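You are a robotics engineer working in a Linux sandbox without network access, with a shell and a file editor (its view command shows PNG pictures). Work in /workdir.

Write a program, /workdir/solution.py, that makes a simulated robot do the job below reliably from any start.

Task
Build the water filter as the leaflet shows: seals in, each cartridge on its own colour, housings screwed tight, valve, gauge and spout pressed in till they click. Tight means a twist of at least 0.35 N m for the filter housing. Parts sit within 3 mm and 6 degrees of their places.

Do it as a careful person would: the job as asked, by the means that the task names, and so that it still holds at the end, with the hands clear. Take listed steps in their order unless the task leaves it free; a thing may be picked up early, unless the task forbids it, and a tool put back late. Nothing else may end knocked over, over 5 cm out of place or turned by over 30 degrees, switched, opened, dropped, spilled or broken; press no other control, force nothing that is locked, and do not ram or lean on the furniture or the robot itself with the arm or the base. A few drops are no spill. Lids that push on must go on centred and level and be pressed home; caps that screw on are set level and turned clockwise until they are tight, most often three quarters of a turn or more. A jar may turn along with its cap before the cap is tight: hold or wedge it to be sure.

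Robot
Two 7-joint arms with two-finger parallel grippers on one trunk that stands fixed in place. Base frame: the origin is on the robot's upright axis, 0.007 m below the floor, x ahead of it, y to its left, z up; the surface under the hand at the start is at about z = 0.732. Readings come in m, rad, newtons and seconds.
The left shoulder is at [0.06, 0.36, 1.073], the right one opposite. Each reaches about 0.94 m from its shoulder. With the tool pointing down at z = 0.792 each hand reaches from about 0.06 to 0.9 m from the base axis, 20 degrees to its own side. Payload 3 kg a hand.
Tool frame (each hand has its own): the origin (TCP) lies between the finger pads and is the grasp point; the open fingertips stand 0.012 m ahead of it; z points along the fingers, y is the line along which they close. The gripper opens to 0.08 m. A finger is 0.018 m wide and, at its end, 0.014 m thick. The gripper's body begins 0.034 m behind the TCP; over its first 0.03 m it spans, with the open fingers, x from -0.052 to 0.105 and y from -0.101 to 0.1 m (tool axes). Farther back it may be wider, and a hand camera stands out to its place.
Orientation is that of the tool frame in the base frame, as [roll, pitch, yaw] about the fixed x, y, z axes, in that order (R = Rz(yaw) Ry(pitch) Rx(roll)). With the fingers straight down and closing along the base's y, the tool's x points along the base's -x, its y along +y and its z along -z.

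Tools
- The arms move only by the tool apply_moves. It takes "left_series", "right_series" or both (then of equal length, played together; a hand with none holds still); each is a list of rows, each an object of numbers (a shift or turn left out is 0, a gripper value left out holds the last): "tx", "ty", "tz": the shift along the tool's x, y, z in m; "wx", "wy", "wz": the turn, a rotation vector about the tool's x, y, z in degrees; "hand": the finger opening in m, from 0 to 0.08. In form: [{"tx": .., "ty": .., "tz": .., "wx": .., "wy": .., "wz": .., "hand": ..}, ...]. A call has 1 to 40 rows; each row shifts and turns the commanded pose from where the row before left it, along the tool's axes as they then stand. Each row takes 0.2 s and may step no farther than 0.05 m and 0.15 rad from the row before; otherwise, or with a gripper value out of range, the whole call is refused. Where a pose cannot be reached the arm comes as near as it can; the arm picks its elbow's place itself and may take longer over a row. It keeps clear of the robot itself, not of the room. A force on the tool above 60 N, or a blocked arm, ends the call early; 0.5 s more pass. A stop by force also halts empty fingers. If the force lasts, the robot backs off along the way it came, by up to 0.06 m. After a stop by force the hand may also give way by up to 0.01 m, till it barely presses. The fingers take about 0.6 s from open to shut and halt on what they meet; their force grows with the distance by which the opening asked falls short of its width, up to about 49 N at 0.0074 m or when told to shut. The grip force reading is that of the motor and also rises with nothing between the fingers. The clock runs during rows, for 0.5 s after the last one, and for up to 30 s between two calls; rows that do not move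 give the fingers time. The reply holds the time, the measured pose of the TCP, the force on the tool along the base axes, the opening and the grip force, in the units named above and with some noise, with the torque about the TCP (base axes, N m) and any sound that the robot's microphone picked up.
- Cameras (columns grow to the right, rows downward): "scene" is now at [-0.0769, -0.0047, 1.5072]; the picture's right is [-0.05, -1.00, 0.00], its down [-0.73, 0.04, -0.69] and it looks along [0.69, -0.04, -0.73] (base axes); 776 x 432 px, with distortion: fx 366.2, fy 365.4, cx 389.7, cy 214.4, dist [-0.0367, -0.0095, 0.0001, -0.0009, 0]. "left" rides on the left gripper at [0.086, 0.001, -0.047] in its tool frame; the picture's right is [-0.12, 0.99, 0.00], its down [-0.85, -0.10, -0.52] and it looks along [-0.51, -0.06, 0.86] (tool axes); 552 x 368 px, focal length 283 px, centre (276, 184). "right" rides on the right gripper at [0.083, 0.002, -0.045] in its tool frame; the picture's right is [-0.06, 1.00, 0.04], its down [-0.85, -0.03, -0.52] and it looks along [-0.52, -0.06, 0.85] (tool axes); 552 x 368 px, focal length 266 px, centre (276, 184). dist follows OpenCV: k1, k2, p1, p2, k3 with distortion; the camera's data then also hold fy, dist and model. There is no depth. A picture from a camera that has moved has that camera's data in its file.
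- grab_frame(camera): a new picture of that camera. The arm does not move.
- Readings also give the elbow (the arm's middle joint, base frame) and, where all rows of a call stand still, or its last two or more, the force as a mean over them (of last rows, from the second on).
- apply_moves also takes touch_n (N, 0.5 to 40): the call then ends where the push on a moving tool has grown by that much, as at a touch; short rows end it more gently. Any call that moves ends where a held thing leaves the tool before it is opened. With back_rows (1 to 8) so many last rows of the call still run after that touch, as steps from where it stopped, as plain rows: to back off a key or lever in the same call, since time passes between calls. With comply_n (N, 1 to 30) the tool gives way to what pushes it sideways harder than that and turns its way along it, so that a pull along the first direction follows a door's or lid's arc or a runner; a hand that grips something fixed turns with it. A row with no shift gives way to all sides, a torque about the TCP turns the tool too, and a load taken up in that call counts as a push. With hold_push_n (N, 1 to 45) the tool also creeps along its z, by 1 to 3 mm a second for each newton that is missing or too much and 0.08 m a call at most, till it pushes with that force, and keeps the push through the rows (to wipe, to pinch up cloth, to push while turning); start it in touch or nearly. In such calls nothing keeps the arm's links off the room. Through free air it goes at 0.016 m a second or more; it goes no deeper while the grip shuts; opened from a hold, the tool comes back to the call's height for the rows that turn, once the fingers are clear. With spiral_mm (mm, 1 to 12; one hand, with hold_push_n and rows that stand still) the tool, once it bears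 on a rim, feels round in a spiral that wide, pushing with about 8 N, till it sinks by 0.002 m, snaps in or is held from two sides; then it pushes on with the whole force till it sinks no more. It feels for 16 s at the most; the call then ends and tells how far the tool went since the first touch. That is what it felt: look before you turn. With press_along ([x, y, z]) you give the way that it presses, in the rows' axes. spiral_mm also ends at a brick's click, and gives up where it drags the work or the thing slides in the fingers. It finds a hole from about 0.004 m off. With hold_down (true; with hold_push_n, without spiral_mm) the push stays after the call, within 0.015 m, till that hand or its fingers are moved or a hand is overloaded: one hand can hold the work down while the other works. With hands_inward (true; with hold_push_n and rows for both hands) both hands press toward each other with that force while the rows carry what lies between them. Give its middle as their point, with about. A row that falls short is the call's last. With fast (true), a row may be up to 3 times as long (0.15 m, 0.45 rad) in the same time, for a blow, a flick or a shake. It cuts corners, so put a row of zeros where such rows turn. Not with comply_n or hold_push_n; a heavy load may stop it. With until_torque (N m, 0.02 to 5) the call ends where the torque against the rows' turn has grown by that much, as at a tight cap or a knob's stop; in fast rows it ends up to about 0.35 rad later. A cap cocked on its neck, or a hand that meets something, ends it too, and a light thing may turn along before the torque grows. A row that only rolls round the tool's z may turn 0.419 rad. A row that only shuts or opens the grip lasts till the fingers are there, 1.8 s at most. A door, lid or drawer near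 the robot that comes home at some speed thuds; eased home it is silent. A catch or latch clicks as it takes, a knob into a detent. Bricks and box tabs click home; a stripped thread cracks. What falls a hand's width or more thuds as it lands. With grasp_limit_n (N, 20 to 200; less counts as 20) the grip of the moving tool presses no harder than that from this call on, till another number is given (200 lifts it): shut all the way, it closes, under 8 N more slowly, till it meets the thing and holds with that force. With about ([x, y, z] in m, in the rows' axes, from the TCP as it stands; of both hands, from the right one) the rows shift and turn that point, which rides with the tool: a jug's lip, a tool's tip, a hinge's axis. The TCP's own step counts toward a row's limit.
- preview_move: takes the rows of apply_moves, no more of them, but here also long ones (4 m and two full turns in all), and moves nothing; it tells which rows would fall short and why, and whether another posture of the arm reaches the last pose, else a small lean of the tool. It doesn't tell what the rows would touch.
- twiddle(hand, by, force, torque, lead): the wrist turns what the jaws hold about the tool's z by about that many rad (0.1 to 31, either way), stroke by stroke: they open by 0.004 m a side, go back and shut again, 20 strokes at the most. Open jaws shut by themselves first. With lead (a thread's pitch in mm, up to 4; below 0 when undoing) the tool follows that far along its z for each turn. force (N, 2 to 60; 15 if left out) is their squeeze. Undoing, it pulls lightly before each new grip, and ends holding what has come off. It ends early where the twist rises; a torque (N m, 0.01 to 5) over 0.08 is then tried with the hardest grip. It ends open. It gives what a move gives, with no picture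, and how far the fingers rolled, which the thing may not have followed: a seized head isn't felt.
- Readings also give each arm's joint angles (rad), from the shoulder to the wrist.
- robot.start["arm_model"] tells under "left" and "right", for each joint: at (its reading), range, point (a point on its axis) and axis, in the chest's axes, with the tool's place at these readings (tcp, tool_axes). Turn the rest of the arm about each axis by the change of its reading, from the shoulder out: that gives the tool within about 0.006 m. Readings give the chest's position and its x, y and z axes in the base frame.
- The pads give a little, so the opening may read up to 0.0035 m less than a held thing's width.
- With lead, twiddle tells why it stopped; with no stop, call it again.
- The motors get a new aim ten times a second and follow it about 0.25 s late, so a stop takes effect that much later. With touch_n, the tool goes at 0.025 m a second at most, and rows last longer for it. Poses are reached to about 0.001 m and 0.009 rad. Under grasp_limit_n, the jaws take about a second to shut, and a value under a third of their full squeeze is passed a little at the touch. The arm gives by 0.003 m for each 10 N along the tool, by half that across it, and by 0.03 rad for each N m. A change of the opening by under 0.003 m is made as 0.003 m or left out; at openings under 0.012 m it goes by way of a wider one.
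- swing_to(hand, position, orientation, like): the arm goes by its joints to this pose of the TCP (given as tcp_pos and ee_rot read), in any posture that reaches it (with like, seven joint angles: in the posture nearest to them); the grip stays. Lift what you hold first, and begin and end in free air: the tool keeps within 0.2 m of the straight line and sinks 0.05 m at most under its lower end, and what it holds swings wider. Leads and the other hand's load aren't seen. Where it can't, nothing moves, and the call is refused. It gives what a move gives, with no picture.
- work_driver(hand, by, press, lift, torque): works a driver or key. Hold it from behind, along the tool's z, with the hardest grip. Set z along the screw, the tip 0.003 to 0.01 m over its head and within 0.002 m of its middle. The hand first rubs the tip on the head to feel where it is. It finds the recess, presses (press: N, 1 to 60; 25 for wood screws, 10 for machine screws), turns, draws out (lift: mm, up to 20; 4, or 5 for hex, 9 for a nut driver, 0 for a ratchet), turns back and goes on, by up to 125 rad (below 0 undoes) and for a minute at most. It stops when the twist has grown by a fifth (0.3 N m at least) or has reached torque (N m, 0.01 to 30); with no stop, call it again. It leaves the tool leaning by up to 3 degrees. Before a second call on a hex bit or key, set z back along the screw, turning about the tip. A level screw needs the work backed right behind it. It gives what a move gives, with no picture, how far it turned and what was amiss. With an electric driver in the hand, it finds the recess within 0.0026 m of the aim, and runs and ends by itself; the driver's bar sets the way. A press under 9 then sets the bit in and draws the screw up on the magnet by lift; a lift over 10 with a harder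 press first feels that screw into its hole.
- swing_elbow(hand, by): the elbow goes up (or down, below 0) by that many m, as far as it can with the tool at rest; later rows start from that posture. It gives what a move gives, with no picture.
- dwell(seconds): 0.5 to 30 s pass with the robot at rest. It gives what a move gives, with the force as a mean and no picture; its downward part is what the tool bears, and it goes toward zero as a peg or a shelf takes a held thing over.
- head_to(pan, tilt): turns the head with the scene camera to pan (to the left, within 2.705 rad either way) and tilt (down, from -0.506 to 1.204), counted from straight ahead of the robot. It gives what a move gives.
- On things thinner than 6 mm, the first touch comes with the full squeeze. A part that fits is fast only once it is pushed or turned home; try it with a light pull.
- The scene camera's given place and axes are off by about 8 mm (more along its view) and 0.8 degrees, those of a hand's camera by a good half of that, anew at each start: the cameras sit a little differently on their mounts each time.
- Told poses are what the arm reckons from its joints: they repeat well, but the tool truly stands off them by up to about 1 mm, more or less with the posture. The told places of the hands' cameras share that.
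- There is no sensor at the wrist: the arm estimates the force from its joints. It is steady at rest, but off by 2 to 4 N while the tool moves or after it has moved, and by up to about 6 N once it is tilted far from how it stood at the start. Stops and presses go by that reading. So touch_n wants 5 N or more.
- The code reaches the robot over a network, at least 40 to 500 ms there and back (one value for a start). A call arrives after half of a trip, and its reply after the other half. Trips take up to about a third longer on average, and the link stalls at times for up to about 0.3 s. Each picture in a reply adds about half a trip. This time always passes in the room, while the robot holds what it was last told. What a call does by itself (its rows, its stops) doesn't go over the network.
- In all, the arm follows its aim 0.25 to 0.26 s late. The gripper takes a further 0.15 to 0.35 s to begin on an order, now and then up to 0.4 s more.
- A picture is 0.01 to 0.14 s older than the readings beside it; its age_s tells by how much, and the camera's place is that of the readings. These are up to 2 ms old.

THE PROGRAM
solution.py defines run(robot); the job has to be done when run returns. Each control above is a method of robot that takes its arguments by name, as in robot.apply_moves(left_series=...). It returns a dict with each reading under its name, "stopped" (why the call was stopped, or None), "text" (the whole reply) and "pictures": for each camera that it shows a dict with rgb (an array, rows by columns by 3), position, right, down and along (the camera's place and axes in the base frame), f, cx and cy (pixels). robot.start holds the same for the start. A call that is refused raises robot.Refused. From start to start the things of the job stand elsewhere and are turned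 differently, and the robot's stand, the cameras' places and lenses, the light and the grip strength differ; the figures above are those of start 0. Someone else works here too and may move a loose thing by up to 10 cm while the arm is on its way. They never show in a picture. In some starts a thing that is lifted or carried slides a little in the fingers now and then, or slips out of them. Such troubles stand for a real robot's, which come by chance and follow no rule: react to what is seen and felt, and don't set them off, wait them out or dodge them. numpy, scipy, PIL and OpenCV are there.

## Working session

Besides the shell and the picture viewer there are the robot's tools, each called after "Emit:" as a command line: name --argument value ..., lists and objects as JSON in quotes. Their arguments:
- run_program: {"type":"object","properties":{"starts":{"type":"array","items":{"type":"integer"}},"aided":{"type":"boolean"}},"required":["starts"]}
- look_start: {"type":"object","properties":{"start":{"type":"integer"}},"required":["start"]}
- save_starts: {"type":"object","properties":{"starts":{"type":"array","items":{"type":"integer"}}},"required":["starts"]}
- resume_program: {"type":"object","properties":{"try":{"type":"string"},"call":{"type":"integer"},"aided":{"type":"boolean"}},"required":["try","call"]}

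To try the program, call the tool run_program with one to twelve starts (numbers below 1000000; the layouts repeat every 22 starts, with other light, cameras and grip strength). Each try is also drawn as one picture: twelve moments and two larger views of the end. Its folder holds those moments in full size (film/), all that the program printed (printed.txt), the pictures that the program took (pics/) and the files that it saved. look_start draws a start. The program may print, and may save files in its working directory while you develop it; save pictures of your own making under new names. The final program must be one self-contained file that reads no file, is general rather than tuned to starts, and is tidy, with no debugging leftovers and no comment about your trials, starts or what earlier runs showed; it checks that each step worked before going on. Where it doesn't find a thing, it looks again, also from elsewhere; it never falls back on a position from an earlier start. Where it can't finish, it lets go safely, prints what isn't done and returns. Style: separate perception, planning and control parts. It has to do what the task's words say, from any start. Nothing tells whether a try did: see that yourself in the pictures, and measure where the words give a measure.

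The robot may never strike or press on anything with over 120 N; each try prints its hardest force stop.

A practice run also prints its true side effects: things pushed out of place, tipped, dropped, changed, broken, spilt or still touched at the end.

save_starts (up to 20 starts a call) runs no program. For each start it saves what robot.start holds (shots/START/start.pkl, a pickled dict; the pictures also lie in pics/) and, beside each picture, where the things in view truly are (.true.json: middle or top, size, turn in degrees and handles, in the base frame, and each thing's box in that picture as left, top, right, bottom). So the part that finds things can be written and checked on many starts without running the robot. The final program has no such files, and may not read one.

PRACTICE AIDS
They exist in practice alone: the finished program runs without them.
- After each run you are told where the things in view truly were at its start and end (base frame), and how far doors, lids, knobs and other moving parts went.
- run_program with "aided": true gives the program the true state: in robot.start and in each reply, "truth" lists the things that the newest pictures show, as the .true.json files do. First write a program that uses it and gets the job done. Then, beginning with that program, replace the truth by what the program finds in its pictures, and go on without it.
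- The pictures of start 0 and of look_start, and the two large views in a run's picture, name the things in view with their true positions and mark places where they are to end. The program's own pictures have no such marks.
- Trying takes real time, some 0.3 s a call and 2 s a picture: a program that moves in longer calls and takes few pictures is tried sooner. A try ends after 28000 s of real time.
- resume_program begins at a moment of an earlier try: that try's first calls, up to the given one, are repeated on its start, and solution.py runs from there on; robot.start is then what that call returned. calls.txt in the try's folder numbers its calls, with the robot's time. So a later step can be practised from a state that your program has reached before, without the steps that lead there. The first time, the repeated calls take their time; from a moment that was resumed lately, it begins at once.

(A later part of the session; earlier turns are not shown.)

```bash
cd /workdir; sed -n 52,112p src/b_models.py; cat src/f_world.py src/g_views.py
```

```text
        forearm = self.axes[4] * np.sign(self.axes[4] @ (wrist - elbow))
        upper = self.points[2] - self.shoulder
        self.links = [(1, self.shoulder + share * upper, 0.075) for share in (0, 0.3, 0.6)]
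        self.links += [(2, self.shoulder + 0.85 * upper, 0.065)]
        self.links += [(2, elbow + side * self.axes[3], 0.064) for side in (-0.055, 0.055)]
        self.links += [(3, wrist - back * forearm, 0.062) for back in (0.33, 0.28, 0.22)]
        self.links += [(4, wrist - back * forearm + side * self.axes[5], radius)
                       for back, radius in ((0.16, 0.045), (0.11, 0.04), (0.06, 0.04), (0, 0.06)) for side in (-0.075, 0.075)]
        self.links += [(5, wrist, 0.062)]

    def frames(self, joints):
        """How each link has moved from the model's posture."""
        frame, result = np.eye(4), []
        for axis, point, angle in zip(self.axes, self.points, np.moveaxis(joints - self.zero, -1, 0)):
            axes = about(axis, angle)
            frame = frame @ pose(point - axes @ point, axes)
            result.append(frame)
        return result

    def tool(self, joints):
        return self.frames(joints)[-1] @ self.zero_tool

    def shape(self, joints):
        """The tool's pose and the balls of the links."""
        frames = self.frames(joints)
        balls = [carried(frames[link], np.array([[*point, radius]])) for link, point, radius in self.links]
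        return frames[-1] @ self.zero_tool, np.concatenate(balls, -2)

    def turn_pair(self, first, u, v):
        """Both pairs of angles by which two neighbouring joints bring u onto v; NaN where there are none."""
        a, b = self.axes[first], self.axes[first + 1]
        rest = (u * u).sum(-1) - (v @ a) ** 2 - (u @ b) ** 2
        across = np.sqrt(np.where(rest > -1e-6, np.maximum(rest, 0), np.nan))[..., None] * np.cross(a, b)
        middle = (v @ a)[..., None] * a + (u @ b)[..., None] * b + np.stack([across, -across])
        return angle_about(a, middle, v), angle_about(b, u, middle)

    def solve(self, tools):
        """Postures for a stack of poses: one for each swivel of the elbow and each branch, NaN where none exists."""
        axes, points = self.axes, self.points
        moves = tools @ inverse(self.zero_tool)
        shoulder = apply(inverse(moves), self.shoulder[None])[:, 0] - points[6]
        roll = angle_about(axes[6], shoulder, points[5] - points[6])[:, None] + self.SWIVELS
        seen = (about(axes[6], roll) @ shoulder[:, None, :, None])[..., 0] + points[6] - points[5]
        upper, fore = self.shoulder - points[3], points[5] - points[3]
        cosine = (upper @ upper + fore @ fore - (seen * seen).sum(-1)) / (2 * norm(upper) * norm(fore))
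        bent = angle_about(axes[3], fore, upper)
        elbow = bent - np.sign(bent) * np.arccos(np.where(np.abs(cosine) < 1, cosine, np.nan))
        twist, bend = self.turn_pair(4, seen, about(axes[3], -elbow) @ upper - fore)
        result = np.full((2,) + twist.shape + (7,), np.nan)
        index = np.nonzero(np.isfinite(twist))
        outer = [elbow[index[1:]], twist[index], bend[index], roll[index[1:]]]
        inner = moves[index[1], :3, :3]
        for axis, angle in zip(axes[:2:-1], outer[::-1]):
            inner = inner @ about(axis, -angle)
        pan, lift = self.inner_pair(inner @ axes[2])
        swivel = angle_about(axes[2], axes[3],
                             (about(axes[1], -lift) @ about(axes[0], -pan) @ (inner @ axes[3])[..., None])[..., 0])
        result[(slice(None),) + index] = np.stack(np.broadcast_arrays(pan, lift, swivel, *outer), -1)
        middle = self.limits.mean(1)
        result = middle + wrap(result + self.zero - middle)
        return np.moveaxis(result, 2, 0).reshape(len(tools), -1, 7)


class World:
    """What is known of the table and the things on it."""

    def __init__(self, table):
        self.table, self.things, self.clutter, self.extent = table, [], None, None
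        self.mounted = {}

    def all_of(self, *kinds):
        return [thing for thing in self.things if thing.kind in kinds]

    def loose(self, kind):
        return [thing for thing in self.all_of(kind) if thing not in self.mounted]

    def forget(self, thing):
        self.things = [known for known in self.things if known is not thing]

    @property
    def base(self):
        return self.all_of(BASE)[0]

    def set_table(self, height):
        """Corrects the table's height, and with it that of all things."""
        for thing in self.things:
            thing.pose = raised(thing.pose, height - self.table)
        self.table = height

    def mount(self, thing):
        """From now on the thing goes wherever the base goes."""
        self.mounted[thing] = inverse(self.base.pose) @ thing.pose

    def move_base(self, frame):
        self.base.pose = frame
        self.follow_base()

    def follow_base(self):
        for thing, frame in self.mounted.items():
            thing.pose = self.base.pose @ frame

    def mark_extent(self):
        """Notes the area between the things as a part of the table that is surely there."""
        self.extent = Delaunay(np.vstack([apply(thing.pose, thing.kind.corners)[:, :2] for thing in self.things]))

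    def on_table(self, points):
        """Tells for each point whether it lies well within the known part of the table."""
        return (self.extent.find_simplex((points[..., None, :] + 0.04 * heading(circle(8)))[..., :2]) >= 0).all(-1)

    def ground_distance(self, points, table=True):
        """Distance from the low things that have no model, and from the table."""
        height = points[..., 2] - self.table
        distance = height if table else np.full(height.shape, np.inf)
        return distance if self.clutter is None else np.minimum(distance, self.clutter.distance(points, height))

    def visible(self, points, eyes, balls, slack):
        """Tells for each point whether nothing known hides it from its eye; slack is the depth to which it may lie in a body."""
        depth, _ = cast(self.things, eyes, points - eyes)
        return (depth > 1 - slack / norm(points - eyes)) & ~hidden_by_balls(eyes, points, balls)


def cast(things, eyes, rays, through=None):
    """For each ray the parameter at which it meets the first solid, and the number of that solid's colour.

    The rays pass through the clear parts of one thing only.
    """
    eyes, along = np.broadcast_to(eyes, rays.shape), unit(rays)
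    depth, colour = np.full(len(rays), np.inf), np.zeros(len(rays), int)
    for thing in things:
        offset = thing.middle - eyes
        near = np.nonzero((offset * offset).sum(1) - (offset * along).sum(1) ** 2 < thing.kind.reach ** 2)[0]
        local = inverse(thing.pose)
        origin, ray = apply(local, eyes[near]), rays[near] @ local[:3, :3].T
        for solid in thing.looks if len(near) else ():
            if solid.colour != "clear" or thing is not through:
                hit = solid.first_hit(origin, ray)
                first = hit < depth[near]
                depth[near[first]], colour[near[first]] = hit[first], COLOURS.index(solid.colour)
    return depth, colour


# ======================================================================================
# Perception
# ======================================================================================

OPPONENT = np.array([[0.2, 0.2, 0.2], [0.9, -0.9, 0], [-0.45, -0.45, 0.9]], np.float32)


def ramp(values, low, high):
    return np.clip((values - low) / (high - low), 0, 1)


def sample(image, pixels):
    """An image's values at pixel positions; zero outside it."""
    pixels = pixels.astype(np.float32)
    return cv2.remap(image, pixels[..., 0], pixels[..., 1], cv2.INTER_LINEAR)


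def backdrop(light, plain):
    """The table's brightness across a picture, followed smoothly from its usual value over the plain pixels."""
    values, level = light[::6, ::6], 0.0
    for tolerance, blur in ((0.4, 40), (0.25, 20), (0.15, 10)):
        weight = (plain[::6, ::6] * np.exp(-((values - level) / tolerance) ** 2)).astype(np.float32)
        level = level + ndimage.gaussian_filter(weight * (values - level), blur) / (ndimage.gaussian_filter(weight, blur) + 0.04)
    return cv2.resize(level, light.shape[::-1])


def camera_pose(picture):
    return pose_from_axes(picture["position"], [picture["right"], picture["down"], picture["along"]])


@dataclass(eq=False)
class Camera:
    """A hand's camera: its told pose on the tool, its true pose in the told one, and the table's colour as it sees it."""
    mount: np.ndarray
    pose: np.ndarray = field(default_factory=lambda: np.eye(4))
    grey: np.ndarray = None


class View:
    """A picture with its camera's geometry and the parts of it that the robot covers."""

    def __init__(self, picture, camera, balls):
        self.picture, self.camera, self.balls = picture, camera, balls
        self.rgb, self.told = picture["rgb"], camera_pose(picture)
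        self.focal, self.centre = picture["f"], np.array([picture["cx"], picture["cy"]]) - 0.5
        self.lens = np.array([[self.focal, 0, self.centre[0]], [0, self.focal, self.centre[1]], [0, 0, 1]])

    @property
    def pose(self):
        return self.told @ self.camera.pose

    def project(self, points):
        """Pixel positions and depths."""
        local = apply(inverse(self.pose), points)
        depth = np.maximum(local[..., 2], 1e-4)
        return self.focal * local[..., :2] / depth[..., None] + self.centre, depth

    @cached_property
    def cover(self):
        """The depth at which the robot blocks each pixel."""
        cover = np.full(self.rgb.shape[:2], 9.0, np.float32)
        pixels, depths = self.project(self.balls[:, :3])
        for index in np.argsort(-depths):
            if depths[index] > max(1.3 * self.balls[index, 3], 0.03):
                slant = np.hypot(1, norm(pixels[index] - self.centre) / self.focal)
                radius = self.focal * (self.balls[index, 3] + 3 * MM) / depths[index] * min(slant, 1.4)
                cv2.circle(cover, tuple(int(value) for value in pixels[index]), int(radius), float(depths[index]), -1)
        cover[:3], cover[-3:], cover[:, :3], cover[:, -3:] = 0, 0, 0, 0
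        return cover

    def shows(self, points):
        """Tells for each point whether it lies in the picture, with nothing of the robot before it."""
        pixels, depth = self.project(points)
        column, line = np.moveaxis(np.clip(pixels.round(), 0, np.array(self.cover.shape[::-1]) - 1).astype(int), -1, 0)
        return self.cover[line, column] > depth

    @cached_property
    def balanced(self):
        """The picture scaled so that the table is about 1 in each channel."""
        return cv2.GaussianBlur((self.rgb / self.camera.grey).astype(np.float32), (0, 0), 0.7)

    @cached_property
    def tone(self):
        return self.balanced @ OPPONENT.T

    @cached_property
    def colours(self):
        """For each colour, how much each pixel looks like it."""
        red, green, blue = np.moveaxis(np.log(self.balanced + 0.08), -1, 0)
        warm, cool, light = red - green, blue - green, np.log(self.balanced.mean(-1) + 0.02)
        chroma = np.hypot(warm, cool)
        reddish = ramp(np.minimum(warm, warm + cool), 0.2, 0.55)
        rough = cv2.morphologyEx(light, cv2.MORPH_GRADIENT, np.ones((3, 3)))
        light = light - backdrop(light, (chroma < 0.08) & (rough < 0.12))
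        white = ramp(chroma, 0.3, 0.15) * ramp(light, 0.03, 0.55)
        shaded = ramp(chroma, 0.25, 0.15) * ramp(light, -0.45, -0.2) * ramp(cv2.blur(warm, (3, 3)), 0.025, 0.075)
        return {"table": ramp(chroma, 0.16, 0.08) * ramp(np.abs(light + 0.1), 0.5, 0.35) * ramp(rough, 0.25, 0.15),
                "white": np.maximum(white, 0.45 * shaded),
                "paper": cv2.morphologyEx(white, cv2.MORPH_CLOSE, np.ones((15, 15))),
                "black": ramp(chroma, 0.4, 0.2) * ramp(light, -0.08, -0.7),
                "blue": ramp(cool - warm, 0.25, 0.7),
                "clear": ramp(cool - warm, 0.03, 0.13),
                "red": reddish,
                "orange": ramp(warm - cool, 0.6, 1.0) * ramp(warm, 0.28, 0.4) * (1 - reddish),
                "wood": ramp(np.minimum(warm, -cool), 0.05, 0.16) * ramp(warm - cool, 1.1, 0.8),
                "brass": ramp(-cool, 0.1, 0.35) * ramp(warm, 0, 0.1),
                "metal": ramp(chroma, 0.3, 0.15) * ramp(rough, 0.15, 0.5)}

    def flattened(self, image, grid, height):
        """An image of this view laid onto a level grid."""
        local = inverse(self.pose)[:3] @ np.array([[0, grid.step, grid.low[0]], [grid.step, 0, grid.low[1]], [0, 0, height], [0, 0, 1]])
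        flat = cv2.warpPerspective(image, self.lens @ local, grid.shape[::-1], flags=cv2.INTER_LINEAR | cv2.WARP_INVERSE_MAP)
        lines, columns = np.ogrid[:grid.shape[0], :grid.shape[1]]
        flat[local[2, 0] * columns + local[2, 1] * lines + local[2, 2] < 0.02] = 0
        return flat

    def rays(self, columns, lines):
        """The rays through pixels, each as long as it takes to reach a depth of one."""
        local = np.stack([columns - self.centre[0], lines - self.centre[1], np.full(lines.shape, self.focal)], -1)
        return local.reshape(-1, 3) @ self.pose[:3, :3].T / self.focal

    def scene(self, things, stride=4):
        """For each pixel the depth of the known thing that it shows, and the number of that thing's colour."""
        lines, columns = np.mgrid[:self.rgb.shape[0]:stride, :self.rgb.shape[1]:stride] + (stride - 1) / 2
        depth, colours = (values.reshape(lines.shape).repeat(stride, 0).repeat(stride, 1)[:self.rgb.shape[0], :self.rgb.shape[1]]
                          for values in cast(things, place(self.pose), self.rays(columns, lines)))
        return np.minimum(depth, self.cover).astype(np.float32), colours.astype(np.uint8)

    def pixels_of(self, thing, others):
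        """Evenly spread pixels at which the thing should show: their lines and columns, and the colours due there."""
        corners = self.project(apply(thing.pose, thing.kind.corners))[0]
        low, high = np.clip([corners.min(0), corners.max(0)], 0, self.cover.shape[::-1]).astype(int)
        stride = max(1, int(np.sqrt(np.prod(high - low) / 900)))
        lines, columns = np.mgrid[low[1]:high[1]:stride, low[0]:high[0]:stride].reshape(2, -1)
        eye, rays = place(self.pose), self.rays(columns, lines)
        depth, colours = cast([thing], eye, rays, thing)
        shown = np.nonzero(depth < self.cover[lines, columns])[0]
        shown = shown[depth[shown] <= cast(others, eye, rays[shown], thing)[0]]
        return lines[shown], columns[shown], colours[shown], stride ** 2


@dataclass
class Outline:
    """Points on a thing's visible edges, with their tangents, the colours on both sides and the edges' own colours."""
    points: np.ndarray
    tangents: np.ndarray
    sides: np.ndarray
    colours: np.ndarray

    def __getitem__(self, chosen):
        return Outline(self.points[chosen], self.tangents[chosen], self.sides[chosen], self.colours[chosen])

    @property
    def changes(self):
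        """How the tone should change across each edge."""
        return (TONES[self.sides[:, 0]] - TONES[self.sides[:, 1]]) @ OPPONENT.T


def outline(thing, eye, step, others=()):
    pieces = [solid.contour(apply(inverse(thing.pose), eye), step) for solid in thing.looks]
    points, tangents = map(np.vstack, zip(*pieces))
    points, tangents = apply(thing.pose, points), tangents @ thing.pose[:3, :3].T
    colours = np.repeat([COLOURS.index(solid.colour) for solid in thing.looks], [len(piece[0]) for piece in pieces])
    rays = points - eye
    across = 0.35 * MM * unit(np.cross(tangents, rays))
    depth, sides = cast({thing, *others}, eye, np.vstack([rays + across, rays - across]), thing)
    visible = depth.reshape(2, -1).max(0) > 1 - 1.2 * MM / norm(rays)
    return Outline(points, tangents, sides.reshape(2, -1).T, colours)[visible]


@dataclass
class Match:
    """An outline's points with the edges that a view shows near them."""
    view: View
    thing: Thing
    points: np.ndarray
    edges: np.ndarray
    normals: np.ndarray
    lengths: np.ndarray
    strengths: np.ndarray
    colours: np.ndarray

    def errors(self):
        """By how many pixels each point misses its edge, and how that changes when the point moves."""
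        pixels, depth = self.view.project(apply(self.thing.pose, self.points))
        outward = ((pixels - self.view.centre) * self.normals).sum(1)
        slopes = np.column_stack([self.view.focal * self.normals, -outward]) / depth[:, None]
        return ((pixels - self.edges) * self.normals).sum(1), slopes @ self.view.pose[:3, :3].T


def match(thing, view, reach, others):
    """Looks across a thing's outline, as far as the reach, for the edges that suit it best; None if it does not show."""
    eye = place(view.pose)
    scale = view.focal / norm(thing.middle - eye)
    if not view.shows(apply(thing.pose, thing.kind.balls[:, :3])).any():
        return None
    step = max(3.5 / scale, thing.kind.reach / 30)
    line = outline(thing, eye, step, others)
    line = line[view.shows(line.points)]
    if len(line.points) < 6:
        return None
    pixels, _ = view.project(line.points)
    along = view.project(line.points + step * line.tangents)[0] - pixels
    lengths, along = norm(along), unit(along)
    normals = along[:, ::-1] * (1, -1)
    window = np.clip(reach * scale, 1.5, 30)
    offsets = np.arange(-np.ceil(2 * window) - 2, np.ceil(2 * window) + 3) / 2
    strip = pixels[:, None] + offsets[:, None] * normals[:, None]
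    profile = sum(sample(view.tone, strip + side * along[:, None]) for side in (-1, 0, 1)) / 3
    change = profile[:, 2:] - profile[:, :-2]
    size = norm(change)
    suits = np.einsum("nsc,nc->ns", unit(change), unit(line.changes))
    shady = 0.5 if thing.kind.mark.colour == "white" else 0.15
    suits = np.where(norm(line.changes)[:, None] > 0.1, shady + (1 - shady) * ramp(suits, 0.0, 0.8), 0.8)
    strength = (np.tanh(size / (profile[:, 1:-1, 0] + 0.25) / 0.09) * suits)[:, 1:-1]
    peaks = (size[:, 1:-1] >= size[:, 2:]) & (size[:, 1:-1] >= size[:, :-2])
    best = (peaks * strength * np.exp(-(offsets[2:-2] / window) ** 2)).argmax(1)
    rows = np.arange(len(best))
    before, at, after = (size[rows, best + shift] for shift in range(3))
    offset = offsets[best + 2] + 0.5 * np.clip(0.5 * (before - after) / np.minimum(before - 2 * at + after, -1e-9), -1, 1)
    return Match(view, thing, apply(inverse(thing.pose), line.points), pixels + offset[:, None] * normals, normals, lengths,
                 (peaks * strength)[rows, best], line.colours)


class Unknown:
    """A thing or a camera whose pose is in doubt: by so much along and about the given axes."""

    def __init__(self, owner, shifts, turns, frame=None):
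        self.owner, self.first, self.change = owner, owner.pose, np.zeros(6)
        self.doubt = np.concatenate([np.broadcast_to(shifts, 3) * MM, np.broadcast_to(turns, 3) * DEG])
        self.frame = frame if frame is not None else np.eye(4) if isinstance(owner, Camera) else pose(owner.middle)

    def slopes(self, found, slopes):
        """How a match's errors change with this pose."""
        if self.owner is found.thing:
            frame, sign = self.frame @ pose(self.change[:3]), 1
        else:
            frame, sign = found.view.told, -(self.owner is found.view.camera)
        levers = apply(found.thing.pose, found.points) - place(frame)
        return sign * np.hstack([slopes @ frame[:3, :3], np.cross(levers, slopes) @ frame[:3, :3]])

    def move(self, step):
        self.change += step
        self.owner.pose = self.frame @ pose(self.change[:3], rotation(self.change[3:])) @ inverse(self.frame) @ self.first


def on_table(thing, shift=8.0, turn=10.0, height=0.7, tilt=0.1):
    return Unknown(thing, (shift, shift, height), (tilt, tilt, turn))


def fit(unknowns, views, others, reach=6 * MM):
    """Moves things and cameras till the things' outlines lie on the edges in the views."""
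    things = [unknown.owner for unknown in unknowns if isinstance(unknown.owner, Thing)]
    stiffness = np.concatenate([unknown.doubt for unknown in unknowns]) ** -2
    for window in np.geomspace(reach, 1.0 * MM, 3 + int(2 * np.log(reach / MM))):
        matches = list(filter(None, (match(thing, view, window, [*things, *others]) for thing in things for view in views)))
        if not matches:
            return
        errors, slopes, weights, widths = [], [], [], []
        for found in matches:
            error, slope = found.errors()
            errors.append(error)
            slopes.append(np.hstack([unknown.slopes(found, slope) for unknown in unknowns]))
            weights.append(found.strengths * found.lengths / (4 + found.lengths.sum() / 120))
            widths.append(np.full(len(error), 0.4 + 0.3 * window * found.view.focal / norm(found.thing.middle - place(found.view.pose))))
        errors, slopes, weights, widths = map(np.concatenate, (errors, slopes, weights, widths))
        change, step = np.concatenate([unknown.change for unknown in unknowns]), np.zeros(len(stiffness))
        for softness in (3, 2, 1.5, 1, 1, 1):
            weighted = slopes.T * (weights / (1 + ((errors + slopes @ step) / (softness * widths)) ** 2) ** 2)
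            step = -np.linalg.solve(weighted @ slopes + np.diag(stiffness), weighted @ errors + stiffness * change)
        for unknown, part in zip(unknowns, step.reshape(-1, 6)):
            unknown.move(part)


def slide(thing, views, others, step, counts):
    """Shifts a thing by up to so many steps along each axis, to where its outline best parts the colours; tells how well."""
    shifts = step * (np.indices(2 * np.array(counts) + 1).reshape(3, -1, 1).T[0] - counts)[:, None]
    met, shown = np.zeros((2, len(shifts)))
    for view in views:
        if view.shows(thing.middle):
            eye = place(view.pose)
            line = outline(thing, eye, thing.kind.reach / 8, others)
            line = line[line.sides[:, 0] != line.sides[:, 1]]
            if len(line.points):
                across = max(0.8 * step, norm(thing.middle - eye) / view.focal) * unit(np.cross(line.tangents, line.points - eye))
                one, two = (sample(view.tone, view.project(line.points + side * across + shifts)[0]) for side in (1, -1))
                change = np.einsum("snc,nc->sn", one - two, unit(line.changes)) / (one[..., 0] + two[..., 0] + 0.5)
                seen = view.shows(line.points + shifts)
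                met, shown = met + (np.tanh(change / 0.07) * seen).sum(1), shown + seen.sum(1)
    scores = met / (shown + 60)
    thing.pose = shifted(thing.pose, shifts[scores.argmax(), 0])
    return max(scores.max(), 0)


def fit_resting(thing, views, others, reach=6 * MM, **doubt):
    """Fits a thing that rests at a known height; that may give a little in the fit, for the cameras' own errors."""
    height = thing.middle[2]
    fit([on_table(thing, **{"tilt": thing.kind.wobble, **doubt})], views, others, reach)
    thing.pose = raised(thing.pose, height - thing.middle[2])


def support(thing, views, others):
    """The share of a thing's outline, colour by colour, that lies on edges in the views; less if little of it shows."""
    shown, met, extent = np.zeros(len(COLOURS)), np.zeros(len(COLOURS)), 0.0
    for found in filter(None, (match(thing, view, 1.5 * MM, others) for view in views)):
        scale = found.view.focal / norm(thing.middle - place(found.view.pose))
        close = np.exp(-0.5 * (found.errors()[0] / (0.6 + 0.2 * thing.kind.grain * scale)) ** 2)
        np.add.at(shown, found.colours, found.lengths)
        np.add.at(met, found.colours, found.lengths * found.strengths * close)
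        extent += found.lengths.sum() / scale
    weights = np.sqrt(shown)
    return (weights * met / (shown + 3)).sum() / (weights.sum() + 1e-9) * np.tanh(extent / (3 * thing.kind.reach))


def likeness(thing, views, others):
    """How well the views show, colour by colour, the thing's colours where they are due."""
    shown, met = np.zeros((2, len(COLOURS)))
    for view in views:
        lines, columns, colours, area = view.pixels_of(thing, others)
        for colour in set(colours):
            values = view.colours[COLOURS[colour]][lines, columns][colours == colour]
            shown[colour] += area * len(values)
            met[colour] += area * ramp(values, 0, 0.5).sum()
    weights = shown ** 0.3
    return np.exp((weights * np.log((met + 2) / (shown + 4) + 0.05)).sum() / (weights.sum() + 1e-9)) - 0.05


def credit(thing, views, others):
    """How far the views bear out that the thing is there: about 0.1 where it isn't and 0.6 where it is."""
    return support(thing, views, others) * likeness(thing, views, others)


def dial_turn(gauge, views):
    """By how much a gauge's needle and scale are turned from where its pose has them; None if they do not show clearly."""
    angles, scores = wrap(circle(360)), np.zeros(360)
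    shifts = Grid(mm(-1.5, -1.5), mm(1.6, 1.6), 0.3 * MM).points(0).reshape(-1, 1, 1, 3)
    marks = apply(gauge.pose, apply(turned(EZ, angles), DIAL_MARKS) + shifts)
    for view in views:
        if view.shows(marks[0, ::30]).all() and angle_between(place(view.pose) - gauge.middle, gauge.pose[:3, 2]) < 55 * DEG:
            green = sample(view.balanced[..., 1], view.project(marks)[0].reshape(len(shifts), -1, 2))
            green = green.reshape(marks.shape[:-1]).mean(-1).min(0)
            scores += 1 - green / np.median(green)
    best = scores.argmax()
    rival = scores[np.abs(wrap(angles - angles[best])) > 15 * DEG].max()
    return angles[best] if scores[best] > 1.15 * rival + 0.01 else None


def table_colour(views, height):
    points = Grid((0.42, -0.4), (0.85, 0.35), 0.01).points(height).reshape(-1, 3)
    return np.median(np.vstack([view.rgb[tuple(view.project(points[view.shows(points)])[0].astype(int).T[::-1])] for view in views]), 0)
```

```bash
cd /workdir; cat src/h_search.py src/m_planning.py
```

```text
PROBES = 32
UNLIKELY, DOUBTFUL, LIKELY, CERTAIN = 0.05, 0.14, 0.28, 0.5


def score_of(pair):
    return pair[0]


class Grid:
    """Square cells over a part of the table."""

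    def __init__(self, low, high, step):
        self.low, self.step = np.array(low[:2]), step
        self.shape = tuple(int(count) + 1 for count in (np.array(high[:2]) - self.low) / step)

    def cells(self, points):
        cells = np.clip(np.round((points[..., :2] - self.low) / self.step), 0, np.array(self.shape) - 1).astype(int)
        return cells[..., 0], cells[..., 1]

    def points(self, height):
        x, y = np.indices(self.shape) * self.step + self.low[:, None, None]
        return np.stack([x, y, np.full(self.shape, height)], -1)


def leaflet_probes():
    """Points on both sides of the foot and of the two flanks of a leaflet's board."""
    along, up = np.linspace(-0.19, 0.19, 16)[:, None] * EX, np.linspace(0.023, 0.207, 9)[:, None] * EZ
    return [("paper", 2.0, apply(BOARD, along + 0.023 * EZ), apply(BOARD, along) - 0.018 * EY)] + [
        ("paper", 1.0, apply(BOARD, up + side * 0.195 * EX), apply(BOARD, up + side * 0.225 * EX)) for side in (-1, 1)]


@cache
def probes(kind, rest):
    """For each colour of a resting thing: its weight, points within it and points just beside it."""
    if kind is LEAFLET:
        return leaflet_probes()
    frame, half = kind.rests[rest], kind.reach + 3 * kind.grain
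    cells, solids = Grid((-half, -half), (half, half), kind.grain / 3).points(0), Thing(kind, frame).looks
    tops, feet = (np.array([side - side * solid.first_hit(apply(inverse(frame), cells + side * EZ), -side * frame[2, :3])
                            for solid in solids]) for side in (1, -1))
    uppermost = np.where(np.isfinite(tops.max(0)), tops.argmax(0), -1)
    groups = []
    for colour in sorted({solid.colour for solid in solids}):
        patch = np.isin(uppermost, [index for index, solid in enumerate(solids) if solid.colour == colour])
        depth = ndimage.distance_transform_edt(patch)
        if depth.max() < 2:
            continue
        distance, nearest = ndimage.distance_transform_edt(~patch, return_indices=True)
        sets = []
        for zone in (depth >= min(depth.max(), 2), (distance >= 3) & (distance <= 5)):
            chosen = np.random.default_rng(0).permutation(np.argwhere(zone))[:PROBES].T
            owners = tuple(nearest[:, chosen[0], chosen[1]])
            top, foot = (heights[(uppermost[owners], *owners)] for heights in (tops, feet))
            shares = np.resize((0.95, 0.5, 0.95, 0.25), len(top))
            sets.append(cells[tuple(chosen)] + (foot + shares * (top - foot))[:, None] * EZ)
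        groups.append((colour, patch.sum() ** 0.25, *sets))
    return groups


class Search:
    """Looks over a part of the table for resting things, by the colours that all views agree on."""

    def __init__(self, views, world, low, high):
        self.views, self.world, self.low, self.high = views, world, low, high
        self.scenes = [view.scene(world.things) for view in views]

    def layers(self, grid, colour, height, alone=False):
        """For each view, how much it shows a colour at each cell of a level grid and whether it shows the cell at all.

        Nothing shows before a known thing that may look the same.
        """
        points = grid.points(height).astype(np.float32)
        distinct = ~np.isin(COLOURS, ("paper", colour, "white" if colour in ("table", "paper", "metal") else ""))
        distinct[COLOURS.index("table")] = True
        for view, (depths, behind) in zip(self.views, self.scenes):
            flat = view.flattened(np.dstack([view.colours[colour], depths * distinct[behind]]), grid, height)
            ahead = points @ view.pose[:3, 2].astype(np.float32) - np.float32(place(view.pose) @ view.pose[:3, 2])
            yield flat[..., 0], flat[..., 1] > np.maximum(ahead - 0.006, 8 if alone else 0.01)

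    def agreement(self, grid, colour, height):
        values, seen = map(np.array, zip(*self.layers(grid, colour, height)))
        count = seen.sum(0, dtype=np.float32)
        if colour == "table":
            value = (values * seen).max(0) * ramp(count, -0.5, min(len(self.views), 2))
        else:
            value = np.exp((np.log(values + 0.08) * seen).sum(0) / np.maximum(count, 1)) - 0.08
        trust = count / (count + 0.7)
        return np.dstack([value * trust, trust])

    def candidates(self, kind, rests):
        """The likeliest poses of a kind, among the given ways in which it may rest."""
        grid, found = Grid(self.low, self.high, kind.grain), []
        rim, (lines, columns) = int(1.5 * kind.reach / grid.step) + 5, grid.shape

        @cache
        def layer(colour, level):
            return np.pad(self.agreement(grid, colour, self.world.table + 2 * grid.step * level), ((rim,), (rim,), (0,)))

        def mean(colour, points, yaw, unseen):
            total = np.zeros(grid.shape + (2,), np.float32)
            for line, column, level in np.round(points @ about(EZ, yaw).T / grid.step / (1, 1, 2) + (rim, rim, 0)).astype(int):
                total += layer(colour, level)[line:line + lines, column:column + columns]
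            return (total[..., 0] + unseen * 0.15 * len(points)) / (total[..., 1] + 0.15 * len(points))

        on_top = ramp(mean("table", 1.4 * kind.reach * heading(circle(PROBES)), 0, 0), *((0, 0.25) if kind is LEAFLET else (0.2, 0.65)))
        for index in rests:
            rest = kind.rests[index]
            yaws = circle(1 if kind.round and abs(rest[2, 2]) > 0.99 else min(int(3 * kind.reach / grid.step), 72))
            groups = probes(kind, index)
            scores = np.array([sum(weight * np.log(np.maximum(mean(colour, inner, yaw, 0) - mean(colour, outer, yaw, 0.3), 0) + 0.1)
                                   for colour, weight, inner, outer in groups) for yaw in yaws], np.float32)
            scores = (np.exp(scores / sum(group[1] for group in groups)) - 0.1) * on_top
            apart = int(0.6 * kind.reach / grid.step) | 1
            tops = ndimage.maximum_filter(scores, (len(yaws) // 4 | 1, apart, apart), mode=("wrap", "nearest", "nearest"))
            peaks = np.argwhere((scores == tops) & (scores > 0.06))
            for rank, peak in enumerate(sorted(map(tuple, peaks), key=lambda peak: -scores[peak])[:20]):
                frame = flat_pose(*(grid.low + grid.step * np.array(peak[1:])), self.world.table, yaws[peak[0]]) @ rest
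                found.append((scores[peak] / (3 + rank + 2 * index), scores[peak], Thing(kind, frame)))
        return [guess[1:] for guess in sorted(found, key=score_of, reverse=True)]

    def sift(self, guesses):
        """Of the first guesses those that stand clear of the known things, each slid into place, the best first."""
        known = self.world.things
        free = itertools.islice((guess for guess in guesses if not any(map(guess[1].overlaps, known))), 20)
        found = [(score if thing.kind is LEAFLET else score ** 0.5 * slide(thing, self.views, known, thing.kind.reach / 20, (8, 8, 0)),
                  thing) for score, thing in free]
        return sorted(found, key=score_of, reverse=True)

    def best(self, guesses, **doubt):
        """Fits the first guesses, and gives the best with its credit."""
        known, best = self.world.things, (0.0, 0.0, None)
        for score, thing in guesses[:5]:
            reach = min(0.2 * thing.kind.reach, 0.025)
            for share in (1, 0.5):
                fit_resting(thing, self.views, known, share * reach, shift=1.5 * reach / MM, **doubt)
            if not any(map(thing.overlaps, known)):
                trust = credit(thing, self.views, known)
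                best = max(best, (trust * np.sqrt(score), trust, thing), key=score_of)
            if best[1] > CERTAIN:
                break
        return best[1:]

    def find(self, kind):
        """The best supported resting thing of a kind that is not known yet, with its credit."""
        result = self.best(self.sift(self.candidates(kind, range(min(kind.usual, len(kind.rests))))))
        if result[0] < LIKELY and len(kind.rests) > kind.usual:
            trust, thing = self.best(self.sift(self.candidates(kind, range(kind.usual, len(kind.rests)))))
            result = max(result, (0.6 * trust, thing), key=score_of)
        return result

    def patches(self, kind, count):
        """The points in space round which the views agree best on a kind's most telling colour."""
        grid, balls = Grid(self.low, self.high, 3 * MM), kind.mark.balls()
        size = (balls[:, :3].std(0).max() + balls[:, 3].mean() / 2) / grid.step
        volume = np.dstack([self.agreement(grid, kind.mark.colour, self.world.table + level * grid.step)[..., 0] for level in range(34)])
        volume = ndimage.gaussian_filter(volume ** 2, size, mode="constant") - ndimage.gaussian_filter(volume ** 2, 2 * size)
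        peaks = np.argwhere((volume == ndimage.maximum_filter(volume, 9)) & (volume > 0.1 * volume.max()))
        return [(*grid.low, self.world.table) + grid.step * peak for peak in peaks[np.argsort(-volume[tuple(peaks.T)])[:count]]]

    def settle(self, things):
        """Fits guesses that may lie any way, and gives the best with its credit."""
        known, found = self.world.things, [(0.0, None)]
        for thing in things:
            for share in (0.2, 0.1):
                fit([Unknown(thing, 5, 20)], self.views, known, share * thing.kind.reach)
            if thing.kind.lowest(thing.pose) > self.world.table - 3 * MM and not any(map(thing.overlaps, known)):
                found.append((credit(thing, self.views, known), thing))
        return max(found, key=score_of)

    def tumbled(self, kind):
        """The best supported thing of a kind in any pose, lying on or leaning against something, with its credit."""
        turns, guesses = pose(axes=Rotation.random(200 if kind.round else 600, random_state=0).as_matrix()), []
        if len(kind.solids) == 1:
            turns = turns[turns[:, 2, 2] > 0]
        for point, turn in itertools.product(self.patches(kind, 2), turns):
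            thing = Thing(kind, pose(point) @ turn @ pose(-kind.mark.balls()[:, :3].mean(0)))
            if -8 * MM < kind.lowest(thing.pose) - self.world.table < COLLAR_TOP + 8 * MM:
                guesses.append((slide(thing, self.views, self.world.things, kind.reach / 14, (2, 2, 2)), thing))
        trust, best = self.settle(thing for _, thing in sorted(guesses, key=score_of, reverse=True)[:20])
        shakes = pose(kind.middle, rotation(np.random.default_rng(0).normal(0, (0.15, 0.15, 0.6), (12, 3)))) @ pose(-kind.middle)
        return max((trust, best), self.settle(Thing(kind, best.pose @ shake) for shake in shakes if best), key=score_of)

    def in_seat(self, seat):
        """The part that best fits the views in a seat, at any depth and turned any way, with its credit."""
        known, kind, found = self.world.things, seat.kind, []
        heights = spread((seat.loose - seat.home) / 2, 5 * MM) + (seat.loose + seat.home) / 2
        for height, spin in itertools.product(heights, circle(1 if kind.round else 12)):
            part = Thing(kind, seat.frame(self.world.base, height) @ turned(EZ, spin))
            fit([on_table(part, 1.5, 20, 6, 8)], self.views, known)
            found.append((credit(part, self.views, known) * (kind is SEAL or seat.holds(self.world.base, part)), part))
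        return max(found, key=score_of)

    def clutter(self):
        """Where something stands that has no model."""
        grid = Grid(self.low, self.high, 5 * MM)
        shares = []
        for colour in ("table", "paper"):
            values, seen = map(np.array, zip(*self.layers(grid, colour, self.world.table + 0.03, alone=True)))
            shares.append(((values * seen).sum(0) + 0.2 * (colour == "table")) / (seen.sum(0) + 0.2))
        taken, points = shares[0] < 0.55, grid.points(self.world.table + 0.015)
        for thing in self.world.things:
            taken &= thing.kind.distance(apply(inverse(thing.pose), points)) > 0.014
        taken = ndimage.binary_opening(ndimage.binary_closing(taken, iterations=2), iterations=3)
        wide = ndimage.binary_opening(taken, iterations=13)
        tall = ndimage.binary_opening(taken & (shares[1] > 0.3), iterations=7)
        return Clutter(grid, {0.04: taken & ~wide, 0.14: tall})


class Clutter:
    """Upright blocks of given heights over cells of a grid."""

    def __init__(self, grid, blocks):
        self.grid = grid
        self.gaps = {height: ndimage.distance_transform_edt(~cells) * grid.step - 8 * MM
                     for height, cells in blocks.items() if cells.any()}

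    def distance(self, points, height):
        cells = self.grid.cells(points)
        return np.min([np.maximum(gaps[cells], height - top) for top, gaps in self.gaps.items()], axis=0, initial=np.inf)


# ======================================================================================
# Planning
# ======================================================================================

FAR = 0.05
FINGERS = 2 * len(FINGER_BALLS)
APPROACH = 0.06
LIFT = 0.07


class Failure(Exception):
    """A step could not be planned or did not work."""


@dataclass
class Limb:
    """One arm as it stands: its joints, its tool's pose, its opening and what it holds."""
    arm: Arm
    joints: np.ndarray
    tool: np.ndarray
    opening: float
    load: Thing = None
    grasp: Grasp = None

    def put(self, tool):
        self.tool = tool
        if self.load:
            self.load.pose = tool @ inverse(self.grasp.frame)

    def carried_balls(self):
        """Balls of the hand and its load, in the tool's frame."""
        balls = hand_balls(self.opening)
        return balls if self.load is None else np.vstack([balls, carried(inverse(self.grasp.frame), self.load.kind.balls)])

    def balls(self, joints=None):
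        tool, links = self.arm.shape(self.joints if joints is None else joints)
        return np.concatenate([carried(tool, self.carried_balls()), links], -2)


@dataclass
class Stop:
    """A short straight path of the tool, with a posture for each of its poses."""
    hand: str
    tools: np.ndarray
    joints: np.ndarray
    cost: float


def crowding(room, least, ample):
    """The cost of having little room; infinite below the least."""
    return np.where(room < least, np.inf, 2.5 * np.clip((ample - room) / (ample - least), 0, 1) ** 2)


class Planner:
    """Finds postures and ways for the arms among the things of a world."""

    def __init__(self, world, limbs):
        self.world, self.limbs, self.random = world, limbs, np.random.default_rng(0)

    def rooms(self, balls, skip=(), table=True):
        """The free room round each ball, as far as it matters."""
        flat = balls.reshape(-1, 4)
        room = np.minimum(self.world.ground_distance(flat[:, :3], table) - flat[:, 3] + 1.5 * MM, FAR)
        loads = [limb.load for limb in self.limbs.values()]
        for thing in self.world.things:
            if thing not in skip and thing not in loads:
                near = np.nonzero(norm(flat[:, :3] - thing.middle) - flat[:, 3] < thing.kind.reach + FAR)[0]
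                if len(near):
                    distance = thing.kind.distance(apply(inverse(thing.pose), flat[near, :3]))
                    room[near] = np.minimum(room[near], distance - flat[near, 3])
        return room.reshape(balls.shape[:-1])

    def hand_cost(self, tools, openings, skip=(), touched=(), floor=0.0):
        """How tight it is for the hand along paths of poses (paths by poses); the fingers may meet what is touched."""
        balls = hand_balls(np.broadcast_to(openings, tools.shape[:-2]))
        balls = np.concatenate([apply(tools, balls[..., :3]), balls[..., 3:]], -1)
        fingers = self.rooms(balls[..., :FINGERS, :], (*skip, *touched), table=False).min((-1, -2))
        fingers[(balls[..., 2] - balls[..., 3]).min((-1, -2)) < floor] = 0
        palm = self.rooms(balls[..., FINGERS:, :], skip).min((-1, -2))
        return 0.6 * crowding(fingers, 2.2 * MM, 7 * MM) + crowding(palm, 4 * MM, 18 * MM)

    def arm_room(self, hand, joints):
        """The room that the links have from the things, and the hand from the robot's own body."""
        tool, links = self.limbs[hand].arm.shape(joints)
        front = carried(tool, np.vstack([CAMERA_BALLS, PALM_BALLS[:22:3]]))
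        own = np.minimum(ball_gap(front, links[..., :-3, :]), ball_gap(np.concatenate([front, links[..., 6:, :]], -2), TRUNK_BALLS))
        return np.minimum(self.rooms(links).min(-1), own + 0.01)

    def stops(self, hand, paths, costs, avoid=None, haste=0.1):
        """The best postures along each path of poses (paths by poses), and the costs with theirs added."""
        limb = self.limbs[hand]
        joints = np.full(paths.shape[:2] + (7,), np.nan)
        costs, live = np.array(costs, float), np.nonzero(np.isfinite(costs))[0]
        if not len(live):
            return joints, costs
        options = limb.arm.solve(paths[live].reshape(-1, 4, 4)).reshape(len(live), paths.shape[1], -1, 7)
        strain = limb.arm.strain(options).max(1) + haste * np.nan_to_num(limb.arm.travel(options[:, 0], limb.joints))
        strain[~(np.abs(np.diff(options, axis=1)).max((1, 3), initial=0) < 0.9)] = np.inf
        extra = np.full(len(live), np.inf)
        for _ in range(3 if len(live) > 400 else 10):
            best = strain.argmin(1)
            rows = np.nonzero(strain[np.arange(len(live)), best] < extra)[0]
            if not len(rows):
                break
            chosen = options[rows, :, best[rows]]
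            room = self.arm_room(hand, chosen).min(-1)
            if avoid is not None:
                room = np.minimum(room, ball_gap(limb.balls(chosen), avoid).min(-1) - 0.01)
            total = strain[rows, best[rows]] + crowding(room, 0.003, 0.05)
            better = total < extra[rows]
            extra[rows[better]], joints[live[rows[better]]] = total[better], chosen[better]
            strain[rows] = np.where(limb.arm.travel(options[rows, 0], chosen[:, None, 0]) < 0.15, np.inf, strain[rows])
        costs[live] += extra
        return joints, costs

    def best_stop(self, hand, paths, costs, **options):
        joints, costs = self.stops(hand, paths, costs, **options)
        best = costs.argmin()
        return Stop(hand, paths[best], joints[best], costs[best]) if np.isfinite(costs[best]) else None

    # ---- ways between postures

    def posture_room(self, hand, joints):
        limb = self.limbs[hand]
        balls = limb.balls(joints)
        room = np.minimum(self.rooms(balls).min(-1), self.arm_room(hand, joints) + 0.015)
        return np.minimum(room, ball_gap(balls, self.limbs[other(hand)].balls()) - 0.01)

    def route(self, hand, goal):
        """Postures that lead to the goal, joined by straight lines in the joints' space; None if there is no way."""
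        tries = ((0.03, 30), (0.03, 80), (0.02, 30), (0.02, 80), (0.012, 30), (0.012, 80))
        return next(filter(None, (self.route_within(hand, goal, margin, count) for margin, count in tries)), None)

    def route_within(self, hand, goal, margin, count):
        """A route that keeps a margin except near its ends, among so many scattered postures."""
        arm, start = self.limbs[hand].arm, self.limbs[hand].joints
        ends = np.array([start, goal])
        end_rooms = self.posture_room(hand, ends)

        def free(joints):
            allowed = end_rooms - 0.003 + 0.1 * arm.travel(joints[:, None], ends)
            return self.posture_room(hand, joints) >= np.minimum(allowed.min(1), margin)

        def clear(a, b):
            shares = np.linspace(0, 1, int(arm.travel(a, b) / 0.012) + 3)[1:-1, None]
            return all(free(a + part * (b - a)).all() for part in (shares[2::5], shares) if len(part))

        if clear(start, goal):
            return [goal]
        nodes = self.via_postures(arm, start, goal, count)
        nodes = np.vstack([ends, nodes[free(nodes)]])
        way = lazy_path(arm.travel(nodes[:, None], nodes) + 0.15, lambda i, j: clear(nodes[i], nodes[j]))
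        return way and list(nodes[way[1:]])

    def via_postures(self, arm, start, goal, count):
        """Postures worth passing through: raised ones near the straight way, and scattered ones."""
        line = start + np.linspace(0, 1, 5)[:, None] * (goal - start)
        raised = np.vstack([line - lift * np.eye(7)[1] for lift in (0.12, 0.3, 0.55)])
        tools = arm.tool(np.array([start, goal]))
        away = [np.array([shifted(tool, height * EZ) for height in (0.05, 0.12, 0.22, 0.34)] + [backed(tool, 0.08)]) for tool in tools]
        options = [arm.solve(poses) for poses in away]
        near = [option[np.nan_to_num(arm.travel(option, end), nan=9).argmin()] for group, end in zip(options, (start, goal))
                for option in group]
        loose = self.random.choice(raised, count)
        loose = loose + self.random.normal(size=(count, 7)) * (0.3, 0.2, 0.25, 0.3, 0.5, 0.4, 0.6)
        nodes = np.vstack([raised, near, loose])
        return nodes[np.isfinite(arm.strain(nodes))]

    def rest_posture(self, hand):
        """The arm drawn aside, out of the other's way and out of the head camera's view."""
        side = 1 if hand == "left" else -1
        tools = np.array([[pose((x, side * 0.5, self.world.table + 0.44)) @ turned(EZ, yaw) @ DOWN]
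                          for x in (0.3, 0.36) for yaw in (-1.2, 0, 1.2)])
        return self.best_stop(hand, tools, np.repeat([0.0, 0.3], 3), haste=0.5).joints[0]

    # ---- places to look from

    def viewpoint(self, hand, points, mount, distance=0.22, elevation=55 * DEG, unlike=(), unrolled=(), work=()):
        """A posture from which the hand's camera sees the points.

        The view is unlike the given directions, and the picture's right is unlike the unrolled ones.
        It leaves the other arm room for the postures of its work.
        """
        limb, target = self.limbs[hand], np.mean(points, axis=0)
        sides = np.array([np.cos(up) * heading(azimuth) + np.sin(up) * EZ
                          for up in np.array([8, 22, 38, 54, 70]) * DEG for azimuth in circle(16)] + [EZ])
        ranges = distance * np.array([1, 1.25, 1.6, 2.1])
        sides, ranges = np.tile(sides, (len(ranges), 1)), np.repeat(ranges, len(sides))
        eyes = target + ranges[:, None] * sides
        worker = replace(self.limbs[other(hand)], load=None)
        busy = np.vstack(worker.balls(np.vstack([worker.joints, *work])))
        seen = np.mean([self.world.visible(np.tile(point, (len(eyes), 1)), eyes, busy, slack=0.025) for point in points], axis=0)
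        costs = 2.5 * np.log(ranges / distance) + 1.2 * (np.arcsin(sides[:, 2]) - elevation) ** 2 + 6 * (1 - seen)
        for side in unlike:
            costs += 2.5 * (sides @ unit(side)) ** 4
        rolls = turned(EZ, circle(8))
        for batch in np.array_split(np.argsort(costs), 5):
            tools = (pose(eyes[batch], axes_along(-sides[batch]))[:, None] @ rolls @ inverse(mount)).reshape(-1, 1, 4, 4)
            balls = carried(tools[:, 0], limb.carried_balls())
            room = np.minimum(self.rooms(balls).min(-1), ball_gap(balls, busy) - 0.02)
            total = np.repeat(costs[batch], len(rolls)) + crowding(room, 0.018, 0.045)
            for right in unrolled:
                total += 2.5 * np.maximum(tools[:, 0, :3, 1] @ right, 0) ** 2
            stop = self.best_stop(hand, tools, total, avoid=busy, haste=0.8)
            if stop:
                return stop
        return None


def lazy_path(lengths, clear):
    """The shortest path from node 0 to node 1, asking as few edges as needed whether they are clear."""
    queue, done = [(lengths[0, 1], 0.0, [0])], set()
    for _ in range(400):
        while queue and queue[0][2][-1] in done:
            heapq.heappop(queue)
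        if not queue:
            break
        _, length, way = heapq.heappop(queue)
        if len(way) > 1 and not clear(*way[-2:]):
            continue
        if way[-1] == 1:
            return way
        done.add(way[-1])
        for node in set(range(len(lengths))) - done:
            total = length + lengths[way[-1], node]
            heapq.heappush(queue, (total + lengths[node, 1] * (node != 1), total, way + [node]))
    return None
```

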